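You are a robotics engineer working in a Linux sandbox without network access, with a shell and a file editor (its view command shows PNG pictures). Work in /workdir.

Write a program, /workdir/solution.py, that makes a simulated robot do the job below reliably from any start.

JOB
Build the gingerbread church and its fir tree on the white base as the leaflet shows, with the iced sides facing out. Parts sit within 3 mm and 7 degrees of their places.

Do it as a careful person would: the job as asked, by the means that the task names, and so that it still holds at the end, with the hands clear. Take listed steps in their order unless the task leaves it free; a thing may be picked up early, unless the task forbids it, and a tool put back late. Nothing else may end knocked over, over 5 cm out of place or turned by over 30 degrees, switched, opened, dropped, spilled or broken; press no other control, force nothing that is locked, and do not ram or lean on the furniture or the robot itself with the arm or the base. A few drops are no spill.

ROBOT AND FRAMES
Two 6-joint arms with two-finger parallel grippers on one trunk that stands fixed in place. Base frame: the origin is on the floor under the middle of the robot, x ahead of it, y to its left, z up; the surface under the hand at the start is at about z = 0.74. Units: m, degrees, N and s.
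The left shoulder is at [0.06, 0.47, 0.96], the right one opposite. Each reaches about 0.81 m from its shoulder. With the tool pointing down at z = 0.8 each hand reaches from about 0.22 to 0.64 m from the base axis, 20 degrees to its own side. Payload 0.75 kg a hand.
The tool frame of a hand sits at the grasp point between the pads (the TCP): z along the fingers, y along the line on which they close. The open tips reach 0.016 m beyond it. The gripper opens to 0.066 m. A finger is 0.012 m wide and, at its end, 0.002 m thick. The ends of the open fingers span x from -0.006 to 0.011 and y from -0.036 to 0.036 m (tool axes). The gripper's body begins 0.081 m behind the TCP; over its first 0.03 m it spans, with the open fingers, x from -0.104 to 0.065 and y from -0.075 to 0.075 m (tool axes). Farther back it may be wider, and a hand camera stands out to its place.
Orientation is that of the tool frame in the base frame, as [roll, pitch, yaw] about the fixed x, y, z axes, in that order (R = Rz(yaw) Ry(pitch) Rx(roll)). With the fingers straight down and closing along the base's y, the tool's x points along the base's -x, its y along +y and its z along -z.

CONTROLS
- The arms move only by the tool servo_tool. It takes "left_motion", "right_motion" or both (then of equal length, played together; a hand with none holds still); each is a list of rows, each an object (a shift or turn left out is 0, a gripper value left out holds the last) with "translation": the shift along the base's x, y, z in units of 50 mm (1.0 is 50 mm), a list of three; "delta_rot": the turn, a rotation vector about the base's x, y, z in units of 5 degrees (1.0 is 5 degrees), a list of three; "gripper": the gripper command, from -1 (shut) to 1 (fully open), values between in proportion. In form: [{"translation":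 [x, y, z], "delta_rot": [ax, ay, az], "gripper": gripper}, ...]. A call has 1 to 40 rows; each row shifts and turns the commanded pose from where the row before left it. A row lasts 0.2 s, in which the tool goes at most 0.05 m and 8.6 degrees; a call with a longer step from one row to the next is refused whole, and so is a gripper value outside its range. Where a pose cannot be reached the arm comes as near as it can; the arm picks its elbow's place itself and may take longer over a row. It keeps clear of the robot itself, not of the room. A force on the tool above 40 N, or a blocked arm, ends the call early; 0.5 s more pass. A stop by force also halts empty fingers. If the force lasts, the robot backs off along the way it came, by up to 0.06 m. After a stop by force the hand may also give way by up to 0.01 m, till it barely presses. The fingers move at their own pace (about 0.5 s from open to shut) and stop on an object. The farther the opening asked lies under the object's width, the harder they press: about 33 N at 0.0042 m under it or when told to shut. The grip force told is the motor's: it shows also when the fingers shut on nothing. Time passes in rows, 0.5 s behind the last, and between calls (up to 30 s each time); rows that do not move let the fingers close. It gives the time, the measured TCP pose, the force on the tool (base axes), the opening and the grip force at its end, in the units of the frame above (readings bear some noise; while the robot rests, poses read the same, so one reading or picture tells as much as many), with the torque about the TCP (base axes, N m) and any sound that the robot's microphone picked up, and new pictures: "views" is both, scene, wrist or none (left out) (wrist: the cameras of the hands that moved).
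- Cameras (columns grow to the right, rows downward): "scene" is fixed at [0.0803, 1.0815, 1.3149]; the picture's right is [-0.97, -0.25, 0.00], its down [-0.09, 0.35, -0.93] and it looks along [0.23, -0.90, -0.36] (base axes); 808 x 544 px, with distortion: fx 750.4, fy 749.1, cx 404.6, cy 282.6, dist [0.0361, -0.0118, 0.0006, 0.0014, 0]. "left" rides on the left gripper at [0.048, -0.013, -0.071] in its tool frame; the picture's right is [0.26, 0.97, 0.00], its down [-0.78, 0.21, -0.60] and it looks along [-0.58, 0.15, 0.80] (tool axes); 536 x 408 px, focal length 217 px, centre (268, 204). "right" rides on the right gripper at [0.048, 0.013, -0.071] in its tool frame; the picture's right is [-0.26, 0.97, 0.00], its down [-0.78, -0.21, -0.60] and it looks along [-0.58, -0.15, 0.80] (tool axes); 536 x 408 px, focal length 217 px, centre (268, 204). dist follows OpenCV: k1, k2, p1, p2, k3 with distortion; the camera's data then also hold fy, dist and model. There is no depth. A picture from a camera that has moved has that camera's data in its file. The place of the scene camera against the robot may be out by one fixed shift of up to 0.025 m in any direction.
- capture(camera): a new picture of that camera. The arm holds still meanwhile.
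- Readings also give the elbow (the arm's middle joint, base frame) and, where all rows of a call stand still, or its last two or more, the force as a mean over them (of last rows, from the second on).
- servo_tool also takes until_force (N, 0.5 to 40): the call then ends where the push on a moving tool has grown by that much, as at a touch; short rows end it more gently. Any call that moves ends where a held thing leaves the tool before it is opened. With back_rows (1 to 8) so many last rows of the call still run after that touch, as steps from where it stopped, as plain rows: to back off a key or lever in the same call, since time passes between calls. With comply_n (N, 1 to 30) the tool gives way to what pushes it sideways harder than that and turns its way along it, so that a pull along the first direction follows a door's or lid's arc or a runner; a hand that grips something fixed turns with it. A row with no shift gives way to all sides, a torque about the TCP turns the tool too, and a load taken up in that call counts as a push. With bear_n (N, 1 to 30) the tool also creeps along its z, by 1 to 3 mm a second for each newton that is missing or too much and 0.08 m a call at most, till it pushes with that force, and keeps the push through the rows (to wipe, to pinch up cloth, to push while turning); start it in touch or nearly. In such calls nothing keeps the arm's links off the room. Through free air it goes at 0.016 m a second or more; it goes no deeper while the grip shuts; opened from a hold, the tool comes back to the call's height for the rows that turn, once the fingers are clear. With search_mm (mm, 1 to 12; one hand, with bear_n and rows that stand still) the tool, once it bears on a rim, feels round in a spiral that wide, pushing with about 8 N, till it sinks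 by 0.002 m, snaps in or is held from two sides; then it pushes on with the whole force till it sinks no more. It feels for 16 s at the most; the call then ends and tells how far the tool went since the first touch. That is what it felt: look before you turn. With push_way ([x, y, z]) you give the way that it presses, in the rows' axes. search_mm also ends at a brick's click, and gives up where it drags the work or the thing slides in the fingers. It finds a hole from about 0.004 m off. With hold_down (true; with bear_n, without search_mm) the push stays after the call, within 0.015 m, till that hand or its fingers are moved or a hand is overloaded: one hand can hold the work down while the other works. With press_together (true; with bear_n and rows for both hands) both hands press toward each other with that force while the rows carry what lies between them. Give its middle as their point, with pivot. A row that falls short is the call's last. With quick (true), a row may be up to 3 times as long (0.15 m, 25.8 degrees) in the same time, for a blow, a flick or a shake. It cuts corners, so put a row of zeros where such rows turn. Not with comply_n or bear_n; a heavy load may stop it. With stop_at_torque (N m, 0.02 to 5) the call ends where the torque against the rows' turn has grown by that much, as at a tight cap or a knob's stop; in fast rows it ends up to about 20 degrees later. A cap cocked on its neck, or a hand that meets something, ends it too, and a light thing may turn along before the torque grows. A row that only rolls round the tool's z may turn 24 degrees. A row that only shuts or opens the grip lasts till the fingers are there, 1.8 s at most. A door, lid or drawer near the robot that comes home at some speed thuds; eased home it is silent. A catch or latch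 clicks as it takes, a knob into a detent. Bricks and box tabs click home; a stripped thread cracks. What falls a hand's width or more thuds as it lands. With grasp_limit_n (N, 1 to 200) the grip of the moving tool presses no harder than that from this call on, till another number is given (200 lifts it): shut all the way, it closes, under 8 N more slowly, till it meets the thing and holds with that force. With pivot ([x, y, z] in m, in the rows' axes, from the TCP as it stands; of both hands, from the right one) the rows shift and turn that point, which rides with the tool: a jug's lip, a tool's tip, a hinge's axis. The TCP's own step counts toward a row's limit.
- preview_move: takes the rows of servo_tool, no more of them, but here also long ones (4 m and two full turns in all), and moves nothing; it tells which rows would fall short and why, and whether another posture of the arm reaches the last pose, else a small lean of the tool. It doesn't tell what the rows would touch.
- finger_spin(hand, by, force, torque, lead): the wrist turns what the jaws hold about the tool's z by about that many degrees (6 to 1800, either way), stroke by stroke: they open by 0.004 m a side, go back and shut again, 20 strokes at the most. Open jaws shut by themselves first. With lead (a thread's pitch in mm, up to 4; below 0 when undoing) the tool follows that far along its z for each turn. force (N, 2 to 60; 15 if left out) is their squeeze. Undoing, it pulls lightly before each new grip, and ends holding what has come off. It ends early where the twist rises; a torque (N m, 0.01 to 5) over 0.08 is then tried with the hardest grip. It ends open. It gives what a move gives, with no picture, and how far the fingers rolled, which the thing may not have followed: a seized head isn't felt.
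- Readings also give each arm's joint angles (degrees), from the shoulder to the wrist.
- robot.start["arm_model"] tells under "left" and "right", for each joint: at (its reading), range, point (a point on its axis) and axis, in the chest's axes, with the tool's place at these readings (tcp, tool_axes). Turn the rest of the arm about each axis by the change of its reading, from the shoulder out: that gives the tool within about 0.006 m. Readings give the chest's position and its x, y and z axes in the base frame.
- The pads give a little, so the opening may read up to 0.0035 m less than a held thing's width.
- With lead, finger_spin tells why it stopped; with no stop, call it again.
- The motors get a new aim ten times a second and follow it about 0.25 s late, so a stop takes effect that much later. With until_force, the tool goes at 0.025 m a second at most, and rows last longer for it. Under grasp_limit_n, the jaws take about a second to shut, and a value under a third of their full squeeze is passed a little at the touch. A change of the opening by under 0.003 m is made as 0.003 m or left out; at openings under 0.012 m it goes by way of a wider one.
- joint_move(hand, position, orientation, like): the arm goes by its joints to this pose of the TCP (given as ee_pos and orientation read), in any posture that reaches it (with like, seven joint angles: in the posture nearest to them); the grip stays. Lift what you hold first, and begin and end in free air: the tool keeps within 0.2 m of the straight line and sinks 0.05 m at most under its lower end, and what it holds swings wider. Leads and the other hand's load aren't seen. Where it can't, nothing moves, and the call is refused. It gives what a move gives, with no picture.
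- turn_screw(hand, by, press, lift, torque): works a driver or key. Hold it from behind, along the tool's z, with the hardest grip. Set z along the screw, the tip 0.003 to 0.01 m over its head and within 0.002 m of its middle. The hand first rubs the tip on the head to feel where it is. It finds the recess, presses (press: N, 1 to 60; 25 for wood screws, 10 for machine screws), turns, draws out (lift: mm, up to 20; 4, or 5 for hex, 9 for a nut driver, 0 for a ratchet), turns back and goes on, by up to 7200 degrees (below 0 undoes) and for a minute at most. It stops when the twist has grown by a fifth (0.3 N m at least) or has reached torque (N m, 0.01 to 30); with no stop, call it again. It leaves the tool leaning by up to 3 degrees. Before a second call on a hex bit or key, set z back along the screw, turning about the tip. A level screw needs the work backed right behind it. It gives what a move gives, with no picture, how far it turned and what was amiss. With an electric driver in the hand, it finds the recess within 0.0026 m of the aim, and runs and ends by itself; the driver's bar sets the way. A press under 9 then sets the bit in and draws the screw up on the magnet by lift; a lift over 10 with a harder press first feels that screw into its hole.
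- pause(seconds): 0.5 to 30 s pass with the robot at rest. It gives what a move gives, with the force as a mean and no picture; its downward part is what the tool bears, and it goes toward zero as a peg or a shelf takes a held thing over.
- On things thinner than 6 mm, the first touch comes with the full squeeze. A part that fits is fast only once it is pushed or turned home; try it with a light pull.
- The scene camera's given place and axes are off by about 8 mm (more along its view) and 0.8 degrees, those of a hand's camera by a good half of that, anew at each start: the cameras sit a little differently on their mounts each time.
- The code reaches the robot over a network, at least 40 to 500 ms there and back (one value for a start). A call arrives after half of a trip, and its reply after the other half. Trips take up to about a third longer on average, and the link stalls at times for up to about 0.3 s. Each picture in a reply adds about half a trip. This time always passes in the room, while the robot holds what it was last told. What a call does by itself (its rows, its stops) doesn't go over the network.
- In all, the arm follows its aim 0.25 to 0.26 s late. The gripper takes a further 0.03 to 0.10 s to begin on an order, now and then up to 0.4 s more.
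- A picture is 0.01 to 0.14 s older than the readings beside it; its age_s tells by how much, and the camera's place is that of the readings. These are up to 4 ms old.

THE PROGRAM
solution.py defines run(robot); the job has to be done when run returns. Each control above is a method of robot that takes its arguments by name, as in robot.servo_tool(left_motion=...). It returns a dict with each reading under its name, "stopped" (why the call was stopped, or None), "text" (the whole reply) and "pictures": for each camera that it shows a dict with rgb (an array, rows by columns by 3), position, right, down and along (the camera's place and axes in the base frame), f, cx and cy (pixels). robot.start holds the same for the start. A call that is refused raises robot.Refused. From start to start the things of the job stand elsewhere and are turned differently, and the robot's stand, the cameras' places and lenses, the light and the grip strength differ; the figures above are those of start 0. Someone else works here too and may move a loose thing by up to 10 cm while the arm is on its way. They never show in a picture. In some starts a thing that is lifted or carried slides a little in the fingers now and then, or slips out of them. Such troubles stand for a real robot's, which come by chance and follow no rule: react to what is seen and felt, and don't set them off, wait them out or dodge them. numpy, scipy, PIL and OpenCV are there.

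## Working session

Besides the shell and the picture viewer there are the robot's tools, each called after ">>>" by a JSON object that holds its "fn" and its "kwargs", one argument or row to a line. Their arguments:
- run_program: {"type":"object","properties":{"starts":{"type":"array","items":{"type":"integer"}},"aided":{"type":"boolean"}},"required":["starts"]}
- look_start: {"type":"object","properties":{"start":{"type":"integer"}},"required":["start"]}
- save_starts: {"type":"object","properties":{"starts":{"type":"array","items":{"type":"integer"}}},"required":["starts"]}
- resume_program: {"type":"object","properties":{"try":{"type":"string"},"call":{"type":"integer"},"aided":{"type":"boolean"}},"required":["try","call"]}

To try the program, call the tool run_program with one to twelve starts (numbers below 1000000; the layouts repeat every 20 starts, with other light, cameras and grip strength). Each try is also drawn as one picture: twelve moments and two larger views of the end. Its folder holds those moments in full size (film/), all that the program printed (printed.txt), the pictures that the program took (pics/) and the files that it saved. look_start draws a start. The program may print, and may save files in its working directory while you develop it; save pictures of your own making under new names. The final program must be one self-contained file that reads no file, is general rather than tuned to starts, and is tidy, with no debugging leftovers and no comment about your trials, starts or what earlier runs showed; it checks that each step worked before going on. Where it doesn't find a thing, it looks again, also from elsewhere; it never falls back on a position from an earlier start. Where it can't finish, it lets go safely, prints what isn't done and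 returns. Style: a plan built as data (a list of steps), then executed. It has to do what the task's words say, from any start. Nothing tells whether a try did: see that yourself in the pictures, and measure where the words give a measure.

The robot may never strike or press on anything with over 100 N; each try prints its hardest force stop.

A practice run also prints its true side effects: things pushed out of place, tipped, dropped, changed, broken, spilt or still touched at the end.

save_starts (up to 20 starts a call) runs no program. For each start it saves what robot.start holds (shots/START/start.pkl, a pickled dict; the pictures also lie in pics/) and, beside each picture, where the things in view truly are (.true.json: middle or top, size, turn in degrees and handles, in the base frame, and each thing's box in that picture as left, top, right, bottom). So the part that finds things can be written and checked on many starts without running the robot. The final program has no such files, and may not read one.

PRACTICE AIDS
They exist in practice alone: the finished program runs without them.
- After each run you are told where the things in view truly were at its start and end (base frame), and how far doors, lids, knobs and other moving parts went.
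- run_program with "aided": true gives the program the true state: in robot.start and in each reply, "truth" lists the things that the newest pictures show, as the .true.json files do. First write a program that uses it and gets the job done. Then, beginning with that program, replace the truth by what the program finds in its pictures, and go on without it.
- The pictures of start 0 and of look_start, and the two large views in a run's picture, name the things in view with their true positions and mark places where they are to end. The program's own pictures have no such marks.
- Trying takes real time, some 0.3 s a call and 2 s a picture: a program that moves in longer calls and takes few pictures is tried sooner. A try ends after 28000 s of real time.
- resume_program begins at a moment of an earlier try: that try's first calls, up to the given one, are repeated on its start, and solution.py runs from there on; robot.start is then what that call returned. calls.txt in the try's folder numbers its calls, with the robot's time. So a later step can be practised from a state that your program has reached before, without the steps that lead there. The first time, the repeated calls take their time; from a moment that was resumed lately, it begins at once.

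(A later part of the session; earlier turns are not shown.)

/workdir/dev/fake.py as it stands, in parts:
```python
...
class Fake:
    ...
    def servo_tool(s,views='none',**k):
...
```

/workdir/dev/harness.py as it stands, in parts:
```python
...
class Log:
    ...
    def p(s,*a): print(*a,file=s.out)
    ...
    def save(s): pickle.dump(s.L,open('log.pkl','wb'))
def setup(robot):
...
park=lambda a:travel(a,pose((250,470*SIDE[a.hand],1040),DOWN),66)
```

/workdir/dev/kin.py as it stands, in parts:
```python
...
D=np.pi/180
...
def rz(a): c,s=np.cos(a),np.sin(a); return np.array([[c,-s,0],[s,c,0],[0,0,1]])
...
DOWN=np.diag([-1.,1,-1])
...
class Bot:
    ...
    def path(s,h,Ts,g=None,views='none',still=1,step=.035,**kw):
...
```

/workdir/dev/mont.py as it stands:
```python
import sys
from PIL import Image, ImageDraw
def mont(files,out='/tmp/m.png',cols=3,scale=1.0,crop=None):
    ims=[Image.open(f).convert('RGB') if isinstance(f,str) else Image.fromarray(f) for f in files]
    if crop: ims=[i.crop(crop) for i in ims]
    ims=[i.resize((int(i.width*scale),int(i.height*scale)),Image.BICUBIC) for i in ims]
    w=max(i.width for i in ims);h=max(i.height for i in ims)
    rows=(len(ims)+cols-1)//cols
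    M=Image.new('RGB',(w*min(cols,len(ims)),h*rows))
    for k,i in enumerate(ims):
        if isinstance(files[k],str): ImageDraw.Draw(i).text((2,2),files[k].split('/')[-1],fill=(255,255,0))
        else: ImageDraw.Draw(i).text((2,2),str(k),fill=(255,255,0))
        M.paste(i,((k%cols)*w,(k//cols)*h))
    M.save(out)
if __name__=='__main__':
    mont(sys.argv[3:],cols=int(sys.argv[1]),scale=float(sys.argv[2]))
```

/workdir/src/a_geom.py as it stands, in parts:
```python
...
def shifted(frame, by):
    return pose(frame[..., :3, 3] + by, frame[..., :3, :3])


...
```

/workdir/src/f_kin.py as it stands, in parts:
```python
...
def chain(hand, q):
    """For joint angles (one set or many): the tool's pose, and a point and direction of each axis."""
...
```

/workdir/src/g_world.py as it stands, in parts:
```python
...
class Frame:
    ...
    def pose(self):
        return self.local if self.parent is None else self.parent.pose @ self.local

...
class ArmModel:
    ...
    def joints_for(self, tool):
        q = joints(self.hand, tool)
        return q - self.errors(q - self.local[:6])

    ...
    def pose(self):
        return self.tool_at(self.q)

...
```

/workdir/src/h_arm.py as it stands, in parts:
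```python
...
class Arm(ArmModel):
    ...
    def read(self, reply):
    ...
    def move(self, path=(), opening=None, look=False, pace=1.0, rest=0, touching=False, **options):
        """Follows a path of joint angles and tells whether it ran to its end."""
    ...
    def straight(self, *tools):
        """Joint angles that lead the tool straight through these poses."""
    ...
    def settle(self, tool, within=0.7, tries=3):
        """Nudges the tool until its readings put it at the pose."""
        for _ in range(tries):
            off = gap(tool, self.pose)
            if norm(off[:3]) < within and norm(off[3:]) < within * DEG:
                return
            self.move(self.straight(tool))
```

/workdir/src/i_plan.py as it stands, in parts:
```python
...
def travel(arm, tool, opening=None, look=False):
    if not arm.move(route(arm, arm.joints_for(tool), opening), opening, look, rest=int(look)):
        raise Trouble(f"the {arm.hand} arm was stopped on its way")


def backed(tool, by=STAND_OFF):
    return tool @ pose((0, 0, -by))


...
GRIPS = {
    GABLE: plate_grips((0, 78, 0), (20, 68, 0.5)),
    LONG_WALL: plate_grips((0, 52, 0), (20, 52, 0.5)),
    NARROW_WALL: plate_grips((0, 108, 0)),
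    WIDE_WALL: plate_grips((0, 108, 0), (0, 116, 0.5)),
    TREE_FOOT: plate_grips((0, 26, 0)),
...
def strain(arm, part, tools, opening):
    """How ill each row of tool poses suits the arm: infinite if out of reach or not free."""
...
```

View /tmp/m.png

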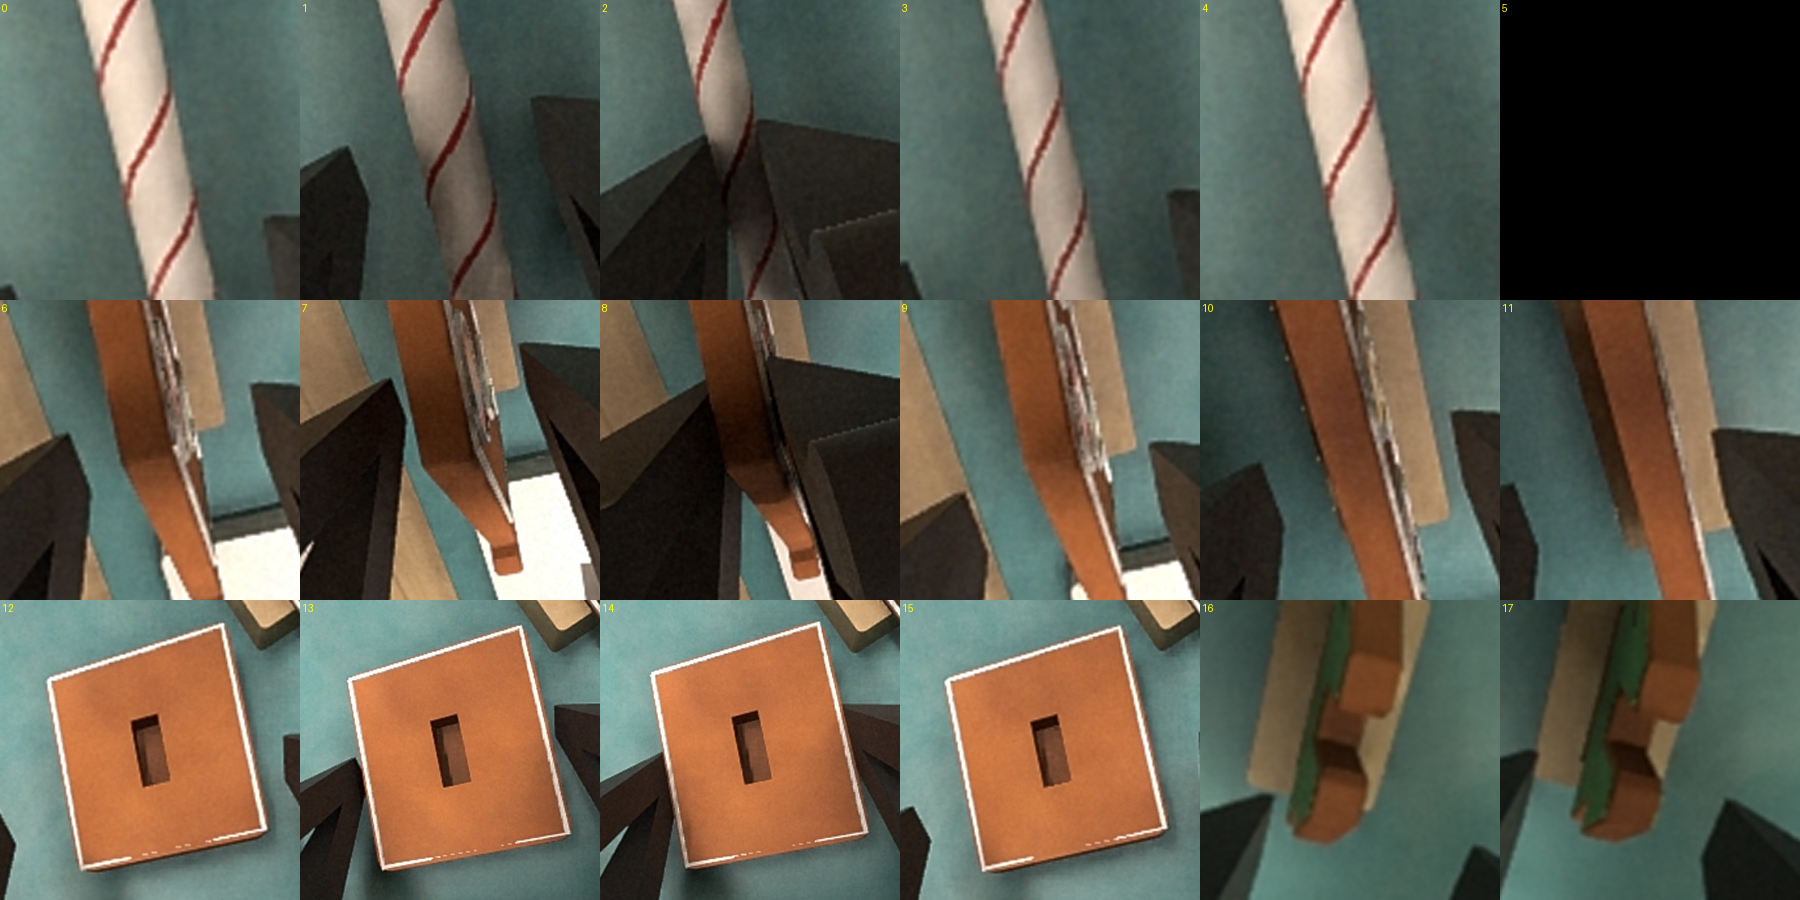

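```bash
cd /workdir; sed -n '40,43p' runs/008_start0/calls.txt | cut -c1-300; cat > solution.py <<'E'
import sys; sys.path.insert(0,'/workdir/dev')
from harness import *
def run(robot):
    w,A,log=setup(robot); R=np.random.default_rng(1); D=[]
    find=lambda sh:[t for t in w.things if t.shape is sh][0]
    try:
        for a in A.values(): park(a)
        for hand,sh in (('left',TREE_TOP),('right',STICK),('left',NARROW_WALL)):
            a=A[hand]; p=find(sh); G=GRIPS[sh]; T=p.pose@np.array([g.tool for g in G])
            g=G[np.argmin(strain(a,p,np.stack([backed(T),T,shifted(T,UP*30)],1),G[0].opening)+[g.cost for g in G]+.1*np.abs(a.joints_for(T)[:,5]))]
            travel(a,backed(p.pose@g.tool),g.opening,True); log(a,'above',p)
            a.move(a.straight(p.pose@g.tool),pace=.5); a.settle(p.pose@g.tool,1.2,2); a.move(look=True); log(a,'at',p)
            for d in ((0,.3,.6,.9,1.2,.6,1.6,.6,2.2,.6)):
                a.move(opening=g.width-d,rest=3); log.p(sh.name,'ask',g.width-d,'%.1f'%a.opening,a.reply[hand+'_grip_force'],a.reply['time'])
            a.move(opening=g.opening,look=True); log(a,'after',p); a.move(a.straight(backed(a.pose)))
        for a in A.values(): park(a)
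        for h,a in A.items(): travel(a,pose((430,130*SIDE[h],930),rz(-90*DEG*SIDE[h])@DOWN),30)
        aim={h:a.wanted+a.lead for h,a in A.items()}; home={h:a.pose for h,a in A.items()}
        def send(seq,tag,goal):
            rows={}
            for h in A:
                T=chain(h,np.vstack([aim[h],seq[h]]))[0]; aim[h]=np.array(seq[h][-1])
                rows[h+'_motion']=[{'translation':(s[:3]/50).tolist(),'delta_rot':(s[3:]/DEG/5).tolist()} for s in (gap(b,c) for c,b in zip(T,T[1:]))]
            r=robot.servo_tool(**rows)
            for a in A.values(): a.read(r)
            D.append(dict(tag=tag,seq=seq,goal=goal,q={h:a.q for h,a in A.items()},r={k:v for k,v in r.items() if k not in('truth','pictures')}))
        wig=np.array([0,0,0,0,0,1.])*DEG
        for m in (0,1,2,3):
            off={h:aim[h]-A[h].q-(A[h].lead if m<2 else 0) for h in A}
            if m>=2: off=last
            for k in range(16):
                goal={h:a.joints_for(shifted(home[h],R.normal(0,2.5,3))) for h,a in A.items()}
                for it in range(3):
                    seq={}
                    for h,a in A.items():
                        if m<2:
                            a.lead=np.clip(a.lead+12*(goal[h]-a.q),-STICTION,STICTION); c=goal[h]+a.lead+off[h]
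                            seq[h]=[c,c] if m==0 else [c-wig*.8*np.sign(a.lead[5]),c]
                        else:
                            c=goal[h]+off[h]; amps=np.linspace(1.9,.9,8) if m==2 else np.linspace(2.6,1.0,14)
                            seq[h]=[c+STICTION*x*(-1)**i for i,x in enumerate(amps)]+[c]
                    send(seq,(m,k,it),goal)
                    for h,a in A.items():
                        off[h]=aim[h]-a.q-a.lead if m<2 else off[h]+.6*(goal[h]-a.q)
            last=off
    except Exception: traceback.print_exc(file=log.out)
    log.save(); pickle.dump(D,open('D.pkl','wb'))
E
cd dev; python3 fake.py 16; tail -3 /tmp/fk/out.txt
```

```text
40 83.3 s servo_tool
41 84.8 s servo_tool
42 85.8 s servo_tool
43 86.6 s servo_tool
249 760.700000000035 4.693913459777832
narrow tower wall ask 5.8 8.0 0.0 71.40000000000029
narrow tower wall ask 7.4 8.0 0.0 72.7000000000003
#10 l after 73.6000000000003 w26.0 0.0 [-0.9  1.3 -0.3] ('narrow tower wall', 1007, 0.0)
```

>>> {"fn": "run_program", "kwargs": {
  "starts": [8,16],
  "aided": true
}}

```text
start 8: the program ran to its end; ended at 519 s after 247 calls; force stops 0; side effects: none; picture: runs/009_start8/film.png
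truly, at the start (base frame, m): gingerbread gable wall middle [0.53, -0.27, 0.802], turned -90.0 degrees; gingerbread gable wall middle [0.53, -0.415, 0.802], turned -90.0 degrees; gingerbread long wall middle [0.44, -0.285, 0.785], turned -90.0 degrees; gingerbread long wall middle [0.44, -0.425, 0.785], turned -90.0 degrees; gingerbread narrow tower wall middle [0.53, 0.34, 0.813], turned -90.0 degrees; gingerbread narrow tower wall middle [0.53, 0.255, 0.813], turned -90.0 degrees; gingerbread wide tower wall middle [0.53, 0.165, 0.813], turned -90.0 degrees; gingerbread wide tower wall middle [0.425, 0.325, 0.813], turned -90.0 degrees; gingerbread spire foot middle [0.425, 0.17, 0.779], turned -90.0 degrees; gingerbread spire top middle [0.425, 0.245, 0.804], turned -90.0 degrees; gingerbread fir tree foot middle [0.315, 0.21, 0.777], turned -90.0 degrees; gingerbread fir tree top middle [0.315, 0.31, 0.787], turned -90.0 degrees; gingerbread roof middle [0.3, -0.15, 0.762], turned -90.0 degrees; gingerbread roof middle [0.3, 0.04, 0.762], turned -90.0 degrees; peppermint stick middle [0.295, -0.38, 0.763], turned -90.0 degrees; gingerbread tower lid middle [0.353, -0.355, 0.757], turned -154.0 degrees
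truly, at the end (base frame, m): gingerbread gable wall middle [0.53, -0.27, 0.802], turned -90.0 degrees; gingerbread gable wall middle [0.53, -0.415, 0.802], turned -90.0 degrees; gingerbread long wall middle [0.44, -0.285, 0.785], turned -90.0 degrees; gingerbread long wall middle [0.44, -0.425, 0.785], turned -90.0 degrees; gingerbread narrow tower wall middle [0.53, 0.34, 0.813], turned -90.0 degrees; gingerbread narrow tower wall middle [0.53, 0.255, 0.813], turned -90.0 degrees; gingerbread wide tower wall middle [0.53, 0.165, 0.813], turned -90.0 degrees; gingerbread wide tower wall middle [0.425, 0.325, 0.813], turned -90.0 degrees; gingerbread spire foot middle [0.425, 0.17, 0.779], turned -90.0 degrees; gingerbread spire top middle [0.425, 0.245, 0.804], turned -90.0 degrees; gingerbread fir tree foot middle [0.315, 0.21, 0.777], turned -90.0 degrees; gingerbread fir tree top middle [0.314, 0.311, 0.787], turned -90.0 degrees; gingerbread roof middle [0.3, -0.15, 0.762], turned -90.0 degrees; gingerbread roof middle [0.3, 0.04, 0.762], turned -90.0 degrees; peppermint stick middle [0.294, -0.38, 0.763], turned -90.0 degrees; gingerbread tower lid middle [0.353, -0.355, 0.757], turned -154.0 degrees

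start 16: the program ran to its end; ended at 510 s after 249 calls; force stops 0; side effects: none; picture: runs/009_start16/film.png
truly, at the start (base frame, m): gingerbread gable wall middle [0.48, -0.22, 0.802], turned -90.0 degrees; gingerbread gable wall middle [0.48, -0.365, 0.802], turned -90.0 degrees; gingerbread long wall middle [0.39, -0.235, 0.785], turned -90.0 degrees; gingerbread long wall middle [0.39, -0.375, 0.785], turned -90.0 degrees; gingerbread narrow tower wall middle [0.48, 0.39, 0.813], turned -90.0 degrees; gingerbread narrow tower wall middle [0.48, 0.305, 0.813], turned -90.0 degrees; gingerbread wide tower wall middle [0.48, 0.215, 0.813], turned -90.0 degrees; gingerbread wide tower wall middle [0.375, 0.375, 0.813], turned -90.0 degrees; gingerbread spire foot middle [0.375, 0.22, 0.779], turned -90.0 degrees; gingerbread spire top middle [0.375, 0.295, 0.804], turned -90.0 degrees; gingerbread fir tree foot middle [0.265, 0.26, 0.777], turned -90.0 degrees; gingerbread fir tree top middle [0.265, 0.36, 0.787], turned -90.0 degrees; gingerbread roof middle [0.25, -0.1, 0.762], turned -90.0 degrees; gingerbread roof middle [0.25, 0.09, 0.762], turned -90.0 degrees; peppermint stick middle [0.245, -0.33, 0.763], turned -90.0 degrees; gingerbread tower lid middle [0.325, -0.259, 0.757], turned 37.0 degrees
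truly, at the end (base frame, m): gingerbread gable wall middle [0.48, -0.22, 0.802], turned -90.0 degrees; gingerbread gable wall middle [0.48, -0.365, 0.802], turned -90.0 degrees; gingerbread long wall middle [0.39, -0.235, 0.785], turned -90.0 degrees; gingerbread long wall middle [0.39, -0.375, 0.785], turned -90.0 degrees; gingerbread narrow tower wall middle [0.48, 0.39, 0.813], turned -90.0 degrees; gingerbread narrow tower wall middle [0.48, 0.305, 0.813], turned -90.0 degrees; gingerbread wide tower wall middle [0.48, 0.215, 0.813], turned -90.0 degrees; gingerbread wide tower wall middle [0.375, 0.375, 0.813], turned -90.0 degrees; gingerbread spire foot middle [0.375, 0.22, 0.779], turned -90.0 degrees; gingerbread spire top middle [0.375, 0.295, 0.804], turned -90.0 degrees; gingerbread fir tree foot middle [0.265, 0.26, 0.777], turned -90.0 degrees; gingerbread fir tree top middle [0.266, 0.36, 0.787], turned -90.0 degrees; gingerbread roof middle [0.25, -0.1, 0.762], turned -90.0 degrees; gingerbread roof middle [0.25, 0.09, 0.762], turned -90.0 degrees; gingerbread tower lid middle [0.325, -0.259, 0.757], turned 37.0 degrees; slotted church base middle [0.41, 0.0, 0.759], turned -90.0 degrees
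```

```bash
cd /workdir/runs; for s in 8 16; do grep " ask " 009_start$s/out.txt | awk '{printf "%s>%s/%sN  ", $(NF-3),$(NF-2),$(NF-1); if(NR%10==0) print $1,$2}'; done; cat > ../dev/t13.py <<'E'
from common import *
from i_plan import *
for s in (8,16):
  D=pickle.load(open(f'/workdir/runs/009_start{s}/D.pkl','rb'))
  for h in SIDE:
    for m in range(4):
      o=[]
      for it in range(3):
        X=[d for d in D if d['tag'][0]==m and d['tag'][2]==it and d['tag'][1]>0]
        e=np.array([gap(chain(h,d['q'][h])[0]@at(0,0,100),chain(h,d['goal'][h])[0]@at(0,0,100))[:3] for d in X]); eq=np.array([d['q'][h]-d['goal'][h] for d in X])/DEG
        o.append(np.sqrt((e**2).mean(0)))
        if it==0: o0=np.sqrt((eq**2).mean(0))
      print(s,h[0],m,*o,o0,np.sqrt((eq**2).mean(0)))
E
cd ../dev; python3 t13.py
```

```text
8.0>8.0/0.6N  7.7>8.0/0.4N  7.4>7.6/1.0N  7.1>7.6/1.5N  6.8>7.2/1.7N  7.4>7.2/1.7N  6.4>6.1/26.8N  7.4>8.0/0.0N  5.8>6.8/4.1N  7.4>6.8/3.3N  fir tree
10.0>10.6/1.9N  9.7>10.6/1.7N  9.4>10.3/1.9N  9.1>10.3/1.1N  8.8>10.3/1.5N  9.4>10.3/1.1N  8.4>10.3/1.0N  9.4>10.3/1.4N  7.8>8.4/16.6N  9.4>9.5/2.0N  peppermint stick
8.0>8.0/0.5N  7.7>8.0/0.8N  7.4>8.0/0.1N  7.1>11.4/2.4N  6.8>11.8/0.1N  7.4>11.8/0.9N  6.4>6.8/23.7N  7.4>8.4/0.1N  5.8>6.8/23.8N  7.4>11.8/0.2N  narrow tower
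8.0>8.4/2.0N  7.7>8.4/1.4N  7.4>7.7/0.5N  7.1>7.7/0.6N  6.8>7.4/2.5N  7.4>7.4/1.9N  6.4>7.1/3.2N  7.4>7.1/3.6N  5.8>5.9/25.0N  7.4>7.7/0.1N  fir tree
10.0>10.2/1.1N  9.7>10.2/0.3N  9.4>10.2/0.1N  9.1>10.2/0.3N  8.8>10.2/0.3N  9.4>10.2/0.1N  8.4>10.2/0.2N  9.4>10.2/0.0N  7.8>9.0/8.3N  9.4>10.2/0.9N  peppermint stick
8.0>7.7/1.6N  7.7>7.7/1.6N  7.4>7.7/2.0N  7.1>7.7/1.8N  6.8>11.8/0.1N  7.4>7.7/3.0N  6.4>6.8/23.1N  7.4>7.7/1.0N  5.8>6.8/22.4N  7.4>6.8/22.6N  narrow tower
8 l 0 [1.33 1.8  1.58] [1.57 1.56 1.18] [1.72 1.27 0.89] [0.14 0.24 0.27 0.35 0.25 0.22] [0.09 0.12 0.23 0.34 0.23 0.23]
8 l 1 [1.65 1.38 1.01] [1.61 1.8  1.19] [1.55 2.1  0.85] [0.07 0.24 0.33 0.29 0.33 0.22] [0.09 0.15 0.2  0.37 0.32 0.26]
8 l 2 [1.21 1.49 2.41] [1.02 1.38 1.52] [1.49 1.58 2.33] [0.13 0.33 0.39 0.09 0.24 0.17] [0.07 0.12 0.4  0.1  0.28 0.17]
8 l 3 [1.43 1.64 2.96] [1.65 1.42 1.31] [1.4  1.29 2.37] [0.13 0.29 0.37 0.1  0.28 0.22] [0.15 0.2  0.27 0.13 0.27 0.14]
8 r 0 [1.64 1.28 1.  ] [1.24 0.74 1.15] [1.17 1.18 1.11] [0.12 0.22 0.27 0.3  0.27 0.29] [0.07 0.15 0.24 0.29 0.23 0.3 ]
8 r 1 [1.56 2.19 1.16] [1.55 1.7  1.02] [1.29 2.07 1.01] [0.12 0.24 0.43 0.44 0.37 0.23] [0.06 0.15 0.26 0.4  0.32 0.24]
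8 r 2 [1.41 1.01 2.07] [1.56 0.96 1.82] [1.1  1.1  1.38] [0.13 0.23 0.3  0.09 0.23 0.17] [0.11 0.08 0.26 0.07 0.21 0.23]
8 r 3 [1.45 1.81 2.53] [1.4  1.24 2.27] [1.42 1.35 1.83] [0.11 0.26 0.42 0.07 0.24 0.22] [0.11 0.22 0.34 0.08 0.25 0.19]
16 l 0 [1.42 1.37 1.35] [1.79 1.25 1.34] [1.78 1.22 1.16] [0.15 0.22 0.26 0.32 0.28 0.25] [0.11 0.16 0.17 0.34 0.26 0.21]
16 l 1 [1.48 1.74 1.22] [1.65 1.95 1.19] [1.61 1.99 1.06] [0.09 0.15 0.19 0.37 0.27 0.24] [0.07 0.13 0.27 0.4  0.29 0.22]
16 l 2 [0.6  1.25 2.87] [0.83 1.32 1.61] [0.74 1.17 1.33] [0.09 0.35 0.26 0.11 0.22 0.19] [0.12 0.21 0.31 0.09 0.27 0.21]
16 l 3 [1.65 1.43 3.04] [1.39 1.64 1.84] [1.11 1.8  2.59] [0.15 0.22 0.47 0.11 0.29 0.23] [0.13 0.22 0.48 0.09 0.31 0.22]
16 r 0 [1.6  1.29 1.56] [1.28 1.45 0.72] [1.19 1.36 1.24] [0.15 0.33 0.45 0.26 0.33 0.22] [0.11 0.14 0.27 0.21 0.24 0.28]
16 r 1 [1.91 1.79 1.21] [1.31 1.86 1.48] [1.92 1.53 0.92] [0.07 0.21 0.47 0.35 0.3  0.18] [0.07 0.14 0.34 0.33 0.33 0.16]
16 r 2 [1.55 1.19 2.85] [1.28 1.26 2.35] [1.16 1.2  1.5 ] [0.12 0.25 0.39 0.13 0.23 0.21] [0.11 0.17 0.42 0.09 0.25 0.27]
16 r 3 [1.34 1.26 2.01] [1.66 1.37 2.65] [1.06 1.21 2.61] [0.12 0.24 0.32 0.07 0.14 0.16] [0.1  0.26 0.34 0.06 0.3  0.21]
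```

```bash
cd /workdir/dev; cat > t14.py <<'E'
from common import *
from i_plan import *
D=pickle.load(open(f'/workdir/runs/009_start8/D.pkl','rb')); h='left'
q0=D[0]['q'][h]
def tau(d):
    T,P,Ax=chain(h,d['q'][h]); F=np.array(d['r'][h+'_wrist_force']); M=np.array(d['r'][h+'_ft_torque'])
    return -(Ax*(np.cross((T[:3,3]-P)/1000,F)+M)).sum(1)
for d in D[3:24]+D[99:117]:
    print(d['tag'],'aim',(d['seq'][h][-1]-q0)/DEG,'q',(d['q'][h]-q0)/DEG,'tau',tau(d))
print(D[20]['r']['text'])
E
python3 t14.py
```

```text
(0, 1, 0) aim [-1.05 -2.36  2.7   0.42 -1.26 -0.54] q [-0.54 -0.75  1.03  0.35 -0.23 -0.41] tau [-0.12  0.49  4.06  0.13  3.03  0.06]
(0, 1, 1) aim [-0.97 -1.06  2.71 -0.47 -1.36 -0.68] q [-0.61 -0.81  1.69 -0.16 -0.88 -0.34] tau [ 0.1   1.1   2.65 -0.02  1.54 -0.02]
(0, 1, 2) aim [-0.67 -0.7   1.46  0.35 -0.41 -0.78] q [-0.57 -0.83  1.48  0.21 -0.47 -0.6 ] tau [ 0.47 -1.11 -2.48  0.25 -1.36  0.01]
(0, 2, 0) aim [-1.13 -0.23  0.93 -0.4  -0.88 -0.81] q [-0.86 -0.66  0.5  -0.24 -0.22 -0.71] tau [-0.31 -1.21 -3.35 -0.31 -2.19 -0.01]
(0, 2, 1) aim [-0.7   0.07  1.97  0.51 -1.2  -0.45] q [-0.81 -0.61  1.21  0.63 -0.71 -0.73] tau [0.08 1.26 1.23 0.14 0.28 0.03]
(0, 2, 2) aim [-0.62  0.31  1.12 -0.66 -0.63 -0.35] q [-0.62 -0.57  1.31 -0.08 -0.68 -0.38] tau [ 0.04 -0.96 -2.74 -0.1  -1.67 -0.02]
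(0, 3, 0) aim [-1.05  0.48  0.59  0.08 -0.27 -0.93] q [-0.62 -0.02  0.37  0.01  0.2  -0.42] tau [-0.19 -0.79 -2.68 -0.05 -1.77 -0.01]
(0, 3, 1) aim [-1.19 -1.3   1.59  0.12 -1.2  -1.18] q [-0.9  -0.17  0.69  0.34 -0.63 -0.86] tau [ 0.09  0.37  3.62  0.18  2.68 -0.01]
(0, 3, 2) aim [-0.75 -1.53  1.68 -0.75 -0.49 -0.69] q [-0.75 -0.37  0.72 -0.52 -0.15 -0.73] tau [ 0.43 -0.05  2.81  0.14  2.5  -0.01]
(0, 4, 0) aim [-1.78 -1.69  2.05  0.41 -1.25 -1.64] q [-1.34 -0.5   1.17  0.25 -0.86 -1.37] tau [-0.03  0.25  3.61  0.12  2.74 -0.02]
(0, 4, 1) aim [-1.91 -1.72  1.37 -0.4  -0.5  -1.64] q [-1.52 -0.52  0.8   0.12 -0.05 -1.54] tau [-0.34 -1.61  0.12 -0.21  0.96 -0.01]
(0, 4, 2) aim [-1.57 -1.73  2.26 -0.48 -1.36 -1.18] q [-1.51 -0.62  1.46  0.11 -0.89 -1.41] tau [ 0.51  0.43  3.71  0.08  2.72 -0.02]
(0, 5, 0) aim [-0.44  1.41 -1.44 -0.52  0.5  -0.06] q [-0.22  0.95 -1.52 -0.36  0.52  0.04] tau [ 0.34 -1.07 -3.51 -0.02 -2.33 -0.02]
(0, 5, 1) aim [-0.9   1.56 -1.55  0.51  0.57 -0.69] q [-0.39  1.31 -2.08  0.23  0.96 -0.26] tau [-0.21 -0.37 -1.92 -0.01 -1.53  0.  ]
(0, 5, 2) aim [-0.75 -0.05 -0.5  -0.25 -0.21 -0.72] q [-0.42  1.19 -1.53 -0.22  0.4  -0.48] tau [-0.48 -1.    2.   -0.15  2.25  0.03]
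(0, 6, 0) aim [-1.47 -1.04  0.7   0.63 -0.43 -1.14] q [-0.92  0.02 -0.11  0.63 -0.03 -0.86] tau [-0.47  0.37  3.27 -0.1   2.58 -0.04]
(0, 6, 1) aim [-1.54  0.53 -0.11 -0.55  0.17 -1.18] q [-1.16  0.06 -0.44 -0.08  0.56 -0.96] tau [-0.17 -1.15 -3.52 -0.25 -2.26 -0.01]
(0, 6, 2) aim [-1.08  0.66  0.6   0.19 -0.6  -0.83] q [-0.68  0.17 -0.36 -0.02 -0.11 -0.48] tau [0.16 1.53 1.41 0.2  0.31 0.02]
(0, 7, 0) aim [-1.47  0.28  0.86  0.27 -0.08 -1.32] q [-1.19  0.17 -0.12  0.49  0.12 -1.1 ] tau [ 0.2   0.79  1.43  0.2   0.93 -0.02]
(0, 7, 1) aim [-0.73 -0.05  0.88 -0.76 -0.58 -0.59] q [-0.72  0.19 -0.15 -0.51  0.17 -0.71] tau [-0.22 -0.06 -0.28 -0.15 -0.32  0.01]
(0, 7, 2) aim [-1.08 -0.62  0.93  0.41 -0.74 -0.55] q [-0.72  0.16 -0.1   0.35 -0.01 -0.5 ] tau [-0.06 -1.05 -0.27  0.07  0.25  0.05]
(2, 1, 0) aim [-0.99  0.02 -1.2  -0.11  0.93 -0.72] q [-0.71  0.73 -2.2   0.14  1.45 -0.39] tau [-0.1  -0.85  0.74 -0.13  1.17 -0.03]
(2, 1, 1) aim [-0.96 -0.29 -0.58 -0.16  0.66 -0.84] q [-0.85  0.6  -1.5  -0.08  0.94 -0.97] tau [0.02 0.65 3.47 0.16 2.57 0.02]
(2, 1, 2) aim [-0.85 -0.52 -0.38 -0.07  0.7  -0.6 ] q [-0.58  0.18 -1.02  0.09  1.19 -0.24] tau [ 0.03 -1.25 -0.3   0.06  0.43  0.03]
(2, 2, 0) aim [-0.92 -1.    1.92 -0.09 -1.29 -0.83] q [-0.55 -0.63  1.16  0.2  -0.63 -0.68] tau [-0.45 -1.08 -1.44 -0.24 -0.55 -0.  ]
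(2, 2, 1) aim [-1.   -0.8   1.96 -0.17 -1.44 -0.78] q [-0.83 -0.67  1.38 -0.04 -1.3  -0.89] tau [-0.25  0.46  2.15 -0.19  1.46 -0.01]
(2, 2, 2) aim [-0.92 -0.57  1.86 -0.1  -1.18 -0.61] q [-0.66 -0.35  1.91  0.22 -1.07 -0.28] tau [-0.07 -0.56 -0.01  0.07  0.32  0.02]
(2, 3, 0) aim [-0.83  0.03 -0.03 -0.2  -0.14 -0.7 ] q [-0.43  0.28 -0.8   0.05  0.15 -0.35] tau [-0.62  1.27  2.86 -0.17  1.68  0.  ]
(2, 3, 1) aim [-0.93  0.03  0.29 -0.19 -0.21 -0.79] q [-0.56  0.39 -0.1  -0.01 -0.16 -0.55] tau [-0.37  0.95  3.18 -0.15  2.13 -0.01]
(2, 3, 2) aim [-0.95 -0.04  0.19 -0.15 -0.09 -0.75] q [-0.48  0.28 -0.51 -0.06  0.58 -0.28] tau [ 0.03 -0.62 -0.31  0.04  0.06 -0.03]
(2, 4, 0) aim [-1.11 -0.56  1.28 -0.08 -0.84 -0.98] q [-0.6  -0.15  1.03  0.06 -0.69 -0.7 ] tau [-0.24 -0.2   2.26 -0.01  1.9  -0.02]
(2, 4, 1) aim [-1.15 -0.62  1.08 -0.08 -0.65 -0.91] q [-0.89 -0.35  1.06  0.06 -0.52 -0.68] tau [ 0.51 -0.52  0.87  0.33  0.98  0.02]
(2, 4, 2) aim [-1.03 -0.55  0.85 -0.08 -0.57 -0.85] q [-0.68 -0.41  0.47  0.06 -0.15 -0.49] tau [-0.09 -1.6  -1.96  0.06 -0.9   0.06]
(2, 5, 0) aim [-0.99 -0.39  1.04 -0.08 -0.83 -0.88] q [-0.71 -0.44  0.75 -0.02 -0.61 -0.49] tau [ 0.12 -0.39 -1.51  0.02 -1.04  0.01]
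(2, 5, 1) aim [-0.96 -0.24  1.03 -0.02 -0.77 -0.92] q [-0.69 -0.05  0.43  0.05 -0.48 -0.69] tau [-0.34  0.43  2.07 -0.09  1.52 -0.  ]
(2, 5, 2) aim [-0.93 -0.33  1.22 -0.02 -0.78 -0.83] q [-0.56 -0.11  0.86  0.14 -0.62 -0.38] tau [ 0.1  -0.85 -0.27 -0.1   0.3  -0.05]
(2, 6, 0) aim [-1.26 -0.59  1.02 -0.07 -0.37 -1.23] q [-1.07 -0.18  0.68  0.2  -0.05 -1.21] tau [ 0.14 -0.51  0.85  0.15  0.83  0.  ]
(2, 6, 1) aim [-1.18 -0.72  0.98 -0.16 -0.43 -1.  ] q [-0.97 -0.46  0.88  0.07 -0.09 -0.78] tau [ 0.06 -1.35 -2.03 -0.08 -0.91  0.01]
(2, 6, 2) aim [-1.15 -0.68  0.82 -0.16 -0.47 -1.04] q [-0.94 -0.34 -0.03 -0.09  0.13 -0.73] tau [ 0.83 -0.81 -0.72  0.31 -0.08  0.03]
time: 126.5
left_ee_pos: [0.4265, 0.1258, 0.9181]
left_orientation: [-178.1, 0.7, 90.6]
left_wrist_force: [1.6, -2.0, 3.2]
left_ft_torque: [0.05, 0.2, 0.02]
left_grip_width: 0.03
left_grip_force: 0.0
left_joint angles: [42.5, 32.8, 0.0, 69.2, 1.8, 79.0, -47.3]
left_elbow: [0.217, 0.3261, 1.1802]
right_ee_pos: [0.4317, -0.1414, 0.9145]
right_orientation: [177.9, -2.0, -83.1]
right_wrist_force: [-1.0, -1.0, 1.3]
right_ft_torque: [-0.05, 0.17, 0.01]
right_grip_width: 0.0296
right_grip_force: 0.0
right_joint angles: [41.7, 33.0, 0.0, 69.5, -0.5, 80.4, -55.2]
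right_elbow: [0.219, -0.3279, 1.179]
left joints allow a turn about the tool's z of: [120.0, -220.0]
right joints allow a turn about the tool's z of: [230.0, -120.0]
chest position: [0.0, -0.0001, 0.96]
chest axes: [[1.0, 0.0, 0.0], [0.0, 1.0, 0.0], [0.0, 0.0, 1.0]]
```

```bash
cd /workdir/dev; cat ../runs/006_start4/solution.py; cat t9.py t8.py t7.py | head -40
```

```text
import sys; sys.path.insert(0,'/workdir/dev')
from kin import *
def run(robot):
    np.set_printoptions(precision=1,suppress=True,linewidth=220,sign=' ',floatmode='fixed')
    b=Bot(robot); h='left'; t0=time.time(); out=open('out.txt','w')
    off=np.array([t for t in robot.start['truth'] if t['name']=='gingerbread spire top'][0]['centre'])-[0.425,0.245,0.804]
    p=np.array([.47,.06,.83])+off; A=pose(p,DOWN); qa=ik(h,A)
    def go(tag,Ts,still=1,views='none',**kw):
        r=b.path(h,Ts,still=still,views=views,**kw); T=Ts[-1]; r['tag']=tag
        print(len(b.log)-1,tag,perr(tread(r,h),T),(qread(r,h)-ik(h,T))/D,np.array(r[h+'_wrist_force']),r['time'],file=out)
        return r
    sh=lambda d,R=np.eye(3):pose(p+np.array(d)/1000,R@DOWN)
    go('a',[sh([0,0,100]),A],g=-1)
    print(robot.preview_move(left_motion=[{'translation':[0,0,.1]}])['text'],file=out)
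    print(robot.preview_move(left_motion=[{'translation':[6,0,0]}])['text'],file=out)
    for k in range(3): go('updown',[sh([0,0,30]),A])
    for k in range(4):
        go('far',[sh([-113.37,77.77,91.13])],step=.011); go('back',[sh([0,0,30]),A])
    for k in range(4):
        go('rot',[sh([-50,50,100],rz(.9)@rx(.5))]); go('back',[sh([0,0,30]),A])
    for j,st,n in [(0,.05,10),(1,.2,10),(2,.12,9),(3,.2,8),(4,.1,8),(5,.2,6)]:
        e=np.eye(6)[j]*D
        go('pre%d'%j,[fk(h,qa-4*e),A],views='wrist')
        for k in [1,2,3]+list(range(2,-n,-1)): go('j%d'%j,[fk(h,qa+k*st*e)],still=0,views='wrist')
    go('a',[sh([0,0,-10])])
    for z in range(-30,-85,-6): go('press',[sh([0,0,z])],views='wrist')
    for y in range(1,5): go('side',[sh([3*y,3*y,z])],views='wrist')
    go('a',[sh([0,0,0])])
    r=go('until',[sh([0,0,-80])],until_force=8); print(r['text'],file=out)
    go('after',[b.cmd[h]]); go('a',[sh([0,0,30]),A])
    for g in [-1,-.77,-.4,0,.4,.75,1]: go('g',[sh([0,0,20],ry(.3))],g=g,views='wrist',still=3)
    b.save()
import sys; sys.path[:0]=['/workdir/src','/workdir/dev']
from f_kin import *
import pickle,time
from mont import mont
np.set_printoptions(precision=1,suppress=True,linewidth=200)
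LENS=Lens(216.9,267.5,203.5,536,408)
S=pickle.load(open('/tmp/S.pkl','rb')); p,X=pickle.load(open('fing3.pkl','rb')); A=[];ims=[]
for j,(h,L) in enumerate(S):
    for rgb,w in L[-3:]:
        c=seat_of_camera(h,LENS,rgb,w); d=c[:3,3]-camera_mount(h)[:3,3]; A.append(d)
        if j<16: print(j,h,w,d,X[j,:3]+[4.2,0,0])
    m=finger_mask(LENS,c,w); im=rgb.copy(); im[m!=cv2.erode(m,np.ones((5,5),np.uint8))]=(255,0,255); ims.append(im)
print(np.mean(A,0),np.std(A,0)); mont(ims,cols=7,scale=.45,crop=(0,100,536,408))
from ba import *
V=pickle.load(open('V.pkl','rb'));W=[w for w in pickle.load(open('W.pkl','rb')) if w['q']>.55 and w['hand']!='scene'][::3]
for _ in range(4): ba(V+W,2.5,.8)
showP(); json.dump(P,open('P.json','w')); pickle.dump(V,open('V.pkl','wb'))
from ba import *
import d_match
V=pickle.load(open('V.pkl','rb'));W=[w for w in pickle.load(open('W.pkl','rb')) if w['q']>.55 and w['hand']!='scene'][::2]
P0=copy.deepcopy(P)
for g in eval(sys.argv[1]):
  d_match.GLARE=g
  for name,S in [('near',V),('far',W)]:
    P.update(copy.deepcopy(P0))
    for _ in range(3): ba(S,2.5,.8)
    print(g,name,{k:np.round(P[k],2).tolist() for k in 'sw narl widl gabl lonl treel bl bw bh sd t rt tab hh bead beadh lids'.split()})
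```

```bash
cd /workdir/dev; cat > t14.py <<'E'
from common import *
from i_plan import *
for s,h in ((8,'left'),(16,'right')):
  D=pickle.load(open(f'/workdir/runs/009_start{s}/D.pkl','rb'))
  def tau(d):
    T,P,Ax=chain(h,d['q'][h]); F=np.array(d['r'][h+'_wrist_force']); M=np.array(d['r'][h+'_ft_torque'])
    return -(Ax*np.cross((T[:3,3]-P)/1000,F)).sum(1),-(Ax*M).sum(1),-(Ax*np.cross((P[3]-P)/1000,F)).sum(1)
  tf,tm,tw=np.array([tau(d) for d in D]).transpose(1,0,2)
  print([np.round(np.corrcoef(tf[:,j],tm[:,j])[0,1],2) for j in (3,4)],tf.std(0),tm.std(0),tw.std(0))
  q=np.array([d['q'][h] for d in D])/DEG; aim=np.array([d['seq'][h][-1] for d in D])/DEG; e=aim-q
  for lo,hi in ((3,48),(48,96),(99,144),(144,192)):
    i=np.arange(lo,hi); print('block',lo)
    for j in range(6):
      X=np.c_[np.ones(len(i)),(i-lo)/48,tw[i,j] if j<3 else tf[i,j]+tm[i,j]]
      c=np.linalg.lstsq(X,e[i,j],rcond=None)[0]; print('  ',j,c,'%.2f -> %.2f'%(e[i,j].std(),(e[i,j]-X@c).std()),end='')
    print()
E
python3 t14.py; grep -A60 " pre1" ../runs/006_start4/out.txt | cut -c1-130 | sed 's/  */ /g' | grep -v j3
```

```text
[np.float64(0.02), np.float64(-0.48)] [0.28 0.91 2.29 0.11 1.62 0.  ] [0.03 0.16 0.16 0.08 0.16 0.03] [0.27 1.32 0.77 0.   0.   0.  ]
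block 3
   0 [-0.27 -0.06  0.33] 0.18 -> 0.16   1 [ 0.03 -0.18  0.44] 0.77 -> 0.23   2 [0.62 0.29 0.37] 0.42 -> 0.26   3 [-0.14 -0.01  0.57] 0.21 -> 0.19   4 [-0.35 -0.27 -0.03] 0.25 -> 0.23   5 [-0.15 -0.11  2.2 ] 0.19 -> 0.17
block 48
   0 [-0.31 -0.07  0.2 ] 0.16 -> 0.15   1 [-0.06  0.06  0.44] 0.82 -> 0.20   2 [ 0.89 -0.09  0.38] 0.41 -> 0.29   3 [-0.14 -0.03  0.77] 0.18 -> 0.15   4 [-0.49 -0.12 -0.03] 0.21 -> 0.20   5 [-0.27 -0.01  4.12] 0.27 -> 0.24
block 99
   0 [-0.33  0.09  0.05] 0.09 -> 0.09   1 [-0.06 -0.12  0.25] 0.24 -> 0.18   2 [0.5  0.31 0.02] 0.31 -> 0.30   3 [-0.18  0.07  0.05] 0.08 -> 0.08   4 [-0.39 -0.15  0.1 ] 0.22 -> 0.18   5 [-0.27  0.08  1.41] 0.15 -> 0.15
block 144
   0 [-0.2  -0.08 -0.09] 0.13 -> 0.12   1 [-0.18 -0.02  0.16] 0.20 -> 0.18   2 [ 0.71 -0.07 -0.01] 0.31 -> 0.31   3 [-0.14 -0.08 -0.02] 0.10 -> 0.10   4 [-0.47  0.01  0.09] 0.21 -> 0.19   5 [-0.13 -0.13  1.37] 0.17 -> 0.16
[np.float64(-0.11), np.float64(-0.54)] [0.27 0.96 2.33 0.11 1.67 0.  ] [0.03 0.18 0.18 0.07 0.18 0.02] [0.28 1.35 0.77 0.   0.   0.  ]
block 3
   0 [0.53 0.04 0.18] 0.20 -> 0.19   1 [0.18 0.25 0.45] 0.81 -> 0.22   2 [ 0.09 -0.33  0.39] 0.48 -> 0.30   3 [0.29 0.07 1.01] 0.21 -> 0.16   4 [ 0.05  0.09 -0.08] 0.29 -> 0.23   5 [ 0.41 -0.02  0.51] 0.18 -> 0.18
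block 48
   0 [0.47 0.05 0.28] 0.16 -> 0.14   1 [ 0.25 -0.14  0.4 ] 0.75 -> 0.19   2 [-0.03  0.32  0.28] 0.44 -> 0.35   3 [ 0.37 -0.05  0.43] 0.17 -> 0.16   4 [ 0.12 -0.07 -0.02] 0.28 -> 0.28   5 [0.34 0.17 4.03] 0.24 -> 0.20
block 99
   0 [ 0.65 -0.25 -0.02] 0.11 -> 0.08   1 [-0.22 -0.02  0.19] 0.21 -> 0.16   2 [ 0.56 -0.43 -0.01] 0.36 -> 0.34   3 [0.4  0.21 0.11] 0.11 -> 0.09   4 [-0.29  0.63  0.07] 0.29 -> 0.22   5 [ 0.55 -0.29 -1.05] 0.20 -> 0.18
block 144
   0 [0.41 0.14 0.17] 0.09 -> 0.07   1 [-0.66  0.02  0.15] 0.21 -> 0.19   2 [ 0.85  0.16 -0.1 ] 0.35 -> 0.34   3 [ 0.57 -0.06  0.04] 0.07 -> 0.07   4 [-0.13 -0.07  0.15] 0.24 -> 0.21   5 [0.3  0.28 0.65] 0.16 -> 0.14
37 pre1 [-4.8 -0.8 2.1 -0.2 -0.2 -0.1] [-0.3 -0.9 1.3 -0.1 -0.7 -0.1] [-6.1 2.9 1.3] 69.8
38 j1 [-4.2 -1.2 3.7 -0.4 -0.4 -0.1] [-0.3 -1.1 1.3 -0.1 -0.8 -0.1] [-0.2 0.4 2.1] 70.8
39 j1 [-3.9 -1.0 3.6 -0.5 -0.4 -0.2] [-0.3 -1.2 1.4 -0.2 -0.9 0.1] [-2.0 1.1 2.0] 71.7
40 j1 [-3.8 -0.8 4.5 -0.6 -0.5 -0.2] [-0.2 -1.3 1.5 -0.2 -1.0 0.1] [ 0.9 -0.9 3.0] 72.6
41 j1 [-4.3 -0.5 2.5 -0.4 -0.3 -0.2] [-0.2 -1.1 1.5 -0.2 -1.0 0.1] [-3.8 1.9 1.9] 73.5
42 j1 [-5.2 0.5 0.9 -0.1 0.0 -0.2] [-0.2 -0.9 1.5 -0.2 -0.7 0.1] [-8.1 5.3 1.2] 74.4
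43 j1 [-5.7 0.8 -0.5 0.1 0.4 -0.2] [-0.2 -0.7 1.3 -0.2 -0.4 0.1] [-7.4 5.7 0.7] 75.3
44 j1 [-6.0 0.7 -2.3 0.0 0.5 -0.3] [-0.2 -0.5 1.3 -0.3 -0.4 0.2] [-0.5 0.7 1.2] 76.2
45 j1 [-5.6 0.8 -3.7 0.2 0.4 0.2] [-0.2 -0.3 1.3 -0.2 -0.6 -0.3] [ 2.9 -2.0 -1.4] 77.2
46 j1 [-6.0 1.3 -5.4 0.4 0.6 0.2] [-0.2 -0.1 1.3 -0.1 -0.6 -0.3] [-2.1 1.0 -3.0] 78.1
47 j1 [-5.4 1.1 -6.6 0.4 0.6 0.2] [-0.2 0.1 1.1 -0.1 -0.6 -0.3] [ 6.2 -4.5 -0.8] 79.0
48 j1 [-5.7 1.3 -8.9 0.4 0.7 0.2] [-0.2 0.3 1.3 -0.1 -0.8 -0.3] [ 4.7 -4.1 -3.6] 79.9
49 j1 [ -7.1 2.2 -10.5 0.7 1.1 0.2] [-0.2 0.5 1.3 -0.1 -0.5 -0.3] [ 1.0 -0.2 -3.5] 80.8
50 j1 [ -7.1 1.9 -11.8 0.6 1.1 0.2] [-0.2 0.7 1.2 -0.2 -0.6 -0.3] [ 9.2 -7.5 -2.9] 81.8
51 j1 [ -7.0 1.9 -12.5 0.7 1.2 0.2] [-0.2 0.7 1.3 -0.2 -0.6 -0.3] [ 6.7 -4.7 -4.0] 82.7
52 j1 [ -8.1 2.2 -13.5 0.8 1.4 0.2] [-0.2 0.8 1.3 -0.3 -0.5 -0.3] [ 6.8 -5.7 -4.0] 83.6
53 pre2 [-3.9 -0.7 3.0 -0.5 -0.2 0.2] [-0.2 -1.0 1.3 -0.3 -0.8 -0.2] [ 2.4 -1.2 2.7] 84.9
54 j2 [-4.6 -0.1 1.5 -0.4 -0.2 0.2] [-0.2 -1.0 1.6 -0.3 -1.0 -0.2] [ 1.2 -0.6 2.0] 85.8
55 j2 [-3.9 -0.0 1.9 -0.3 -0.3 0.1] [-0.2 -1.0 1.5 -0.1 -1.0 -0.2] [-3.7 2.5 0.6] 86.7
56 j2 [-4.3 0.1 2.4 -0.3 -0.2 0.1] [-0.2 -1.0 1.4 -0.2 -0.7 -0.2] [-6.1 3.8 0.9] 87.6
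57 j2 [-4.9 0.6 1.6 -0.1 0.0 0.1] [-0.2 -1.0 1.5 -0.2 -0.6 -0.2] [-6.3 4.2 1.4] 88.5
58 j2 [-5.5 1.0 1.0 -0.1 0.1 0.1] [-0.2 -0.9 1.5 -0.2 -0.6 -0.2] [-2.1 2.4 1.1] 89.5
59 j2 [-5.4 0.9 0.6 -0.1 0.1 0.1] [-0.2 -0.9 1.5 -0.2 -0.6 -0.2] [-8.7 5.9 0.3] 90.4
60 j2 [-5.2 0.5 0.8 -0.0 0.2 0.1] [-0.2 -0.8 1.3 -0.2 -0.4 -0.2] [-7.9 5.9 1.1] 91.3
61 j2 [-5.1 0.6 1.1 -0.1 0.2 0.1] [-0.2 -0.8 1.2 -0.2 -0.4 -0.2] [-7.6 5.3 1.2] 92.2
62 j2 [-5.6 0.9 0.6 0.0 0.3 0.1] [-0.2 -0.8 1.3 -0.2 -0.4 -0.2] [-2.6 1.9 2.0] 93.1
63 j2 [-5.8 1.2 0.2 0.1 0.3 0.1] [-0.2 -0.8 1.4 -0.2 -0.4 -0.2] [-7.8 5.4 1.2] 94.0
64 j2 [-5.4 0.2 -0.1 -0.1 0.2 0.1] [-0.2 -0.7 1.4 -0.3 -0.7 -0.1] [-1.3 0.8 1.2] 94.9
65 j2 [-6.0 0.7 -0.7 -0.1 0.3 0.1] [-0.2 -0.7 1.6 -0.3 -0.7 -0.1] [-6.6 4.8 0.1] 95.9
66 j2 [-5.8 0.8 0.0 0.0 0.4 0.1] [-0.2 -0.7 1.4 -0.3 -0.4 -0.1] [-7.8 5.8 0.6] 96.8
67 j2 [-5.4 0.5 1.0 -0.0 0.4 0.1] [-0.2 -0.7 1.2 -0.3 -0.2 -0.1] [-8.0 6.2 0.4] 97.7
68 pre3 [-5.1 -0.7 0.5 -0.4 0.2 0.1] [-0.2 -0.7 1.2 -0.5 -0.7 -0.0] [ 1.1 -1.1 0.9] 99.0
82 pre4 [-4.8 0.8 -1.1 -0.1 0.1 0.0] [-0.2 -0.7 1.4 -0.1 -0.8 -0.1] [-1.9 1.5 -0.2] 112.5
83 j4 [-4.5 0.6 -1.2 -0.2 0.0 0.0] [-0.2 -0.7 1.4 -0.2 -0.9 -0.1] [ 0.0 0.3 0.5] 113.4
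84 j4 [-4.3 0.5 -1.2 -0.2 -0.1 0.0] [-0.2 -0.7 1.4 -0.2 -1.0 -0.1] [ 4.4 -4.1 0.0] 114.3
85 j4 [-4.3 0.4 -1.4 -0.2 -0.1 0.0] [-0.2 -0.7 1.5 -0.2 -1.1 -0.1] [ 5.1 -3.7 -0.3] 115.3
86 j4 [-4.7 0.7 -1.6 -0.1 0.0 0.0] [-0.2 -0.7 1.5 -0.2 -1.0 -0.1] [ 2.3 -2.4 -0.4] 116.2
87 j4 [-5.2 0.6 -1.4 -0.1 0.1 0.0] [-0.2 -0.7 1.5 -0.2 -0.9 -0.1] [-3.4 2.2 0.1] 117.1
88 j4 [-5.5 0.8 -1.4 -0.0 0.2 0.0] [-0.2 -0.7 1.5 -0.2 -0.8 -0.1] [-2.7 2.5 -0.7] 118.0
89 j4 [-5.8 1.0 -1.3 0.1 0.3 -0.0] [-0.2 -0.7 1.5 -0.2 -0.6 -0.1] [-3.0 2.0 -0.7] 118.9
90 j4 [-6.2 1.3 -1.2 0.2 0.5 -0.0] [-0.2 -0.7 1.5 -0.2 -0.4 -0.1] [-7.3 4.6 -0.5] 119.8
91 j4 [-6.0 0.9 -1.0 -0.0 0.3 0.1] [-0.2 -0.7 1.4 -0.2 -0.6 -0.1] [ 1.7 -0.6 0.9] 120.7
92 j4 [-6.3 1.1 -1.1 0.0 0.4 0.1] [-0.2 -0.7 1.4 -0.2 -0.5 -0.1] [-5.3 3.6 -0.3] 121.6
93 j4 [-6.5 1.3 -1.0 0.1 0.5 0.1] [-0.2 -0.6 1.4 -0.2 -0.4 -0.1] [-4.2 3.2 0.9] 122.5
94 j4 [-4.8 0.8 -1.0 -0.0 -0.0 -0.0] [-0.2 -0.6 1.4 -0.1 -0.8 -0.2] [ 3.3 -2.9 0.7] 123.4
95 j4 [-5.1 1.1 -1.1 0.0 0.2 -0.0] [-0.2 -0.6 1.4 -0.1 -0.7 -0.2] [ 3.2 -2.1 1.0] 124.4
96 pre5 [-5.6 1.1 -1.3 0.1 0.3 0.1] [-0.2 -0.6 1.4 -0.1 -0.6 -0.2] [-3.2 3.5 0.4] 125.7
97 j5 [-5.6 1.0 -1.3 0.1 0.3 0.3] [-0.2 -0.6 1.4 -0.1 -0.6 -0.4] [-2.6 2.9 -0.1] 126.6
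```

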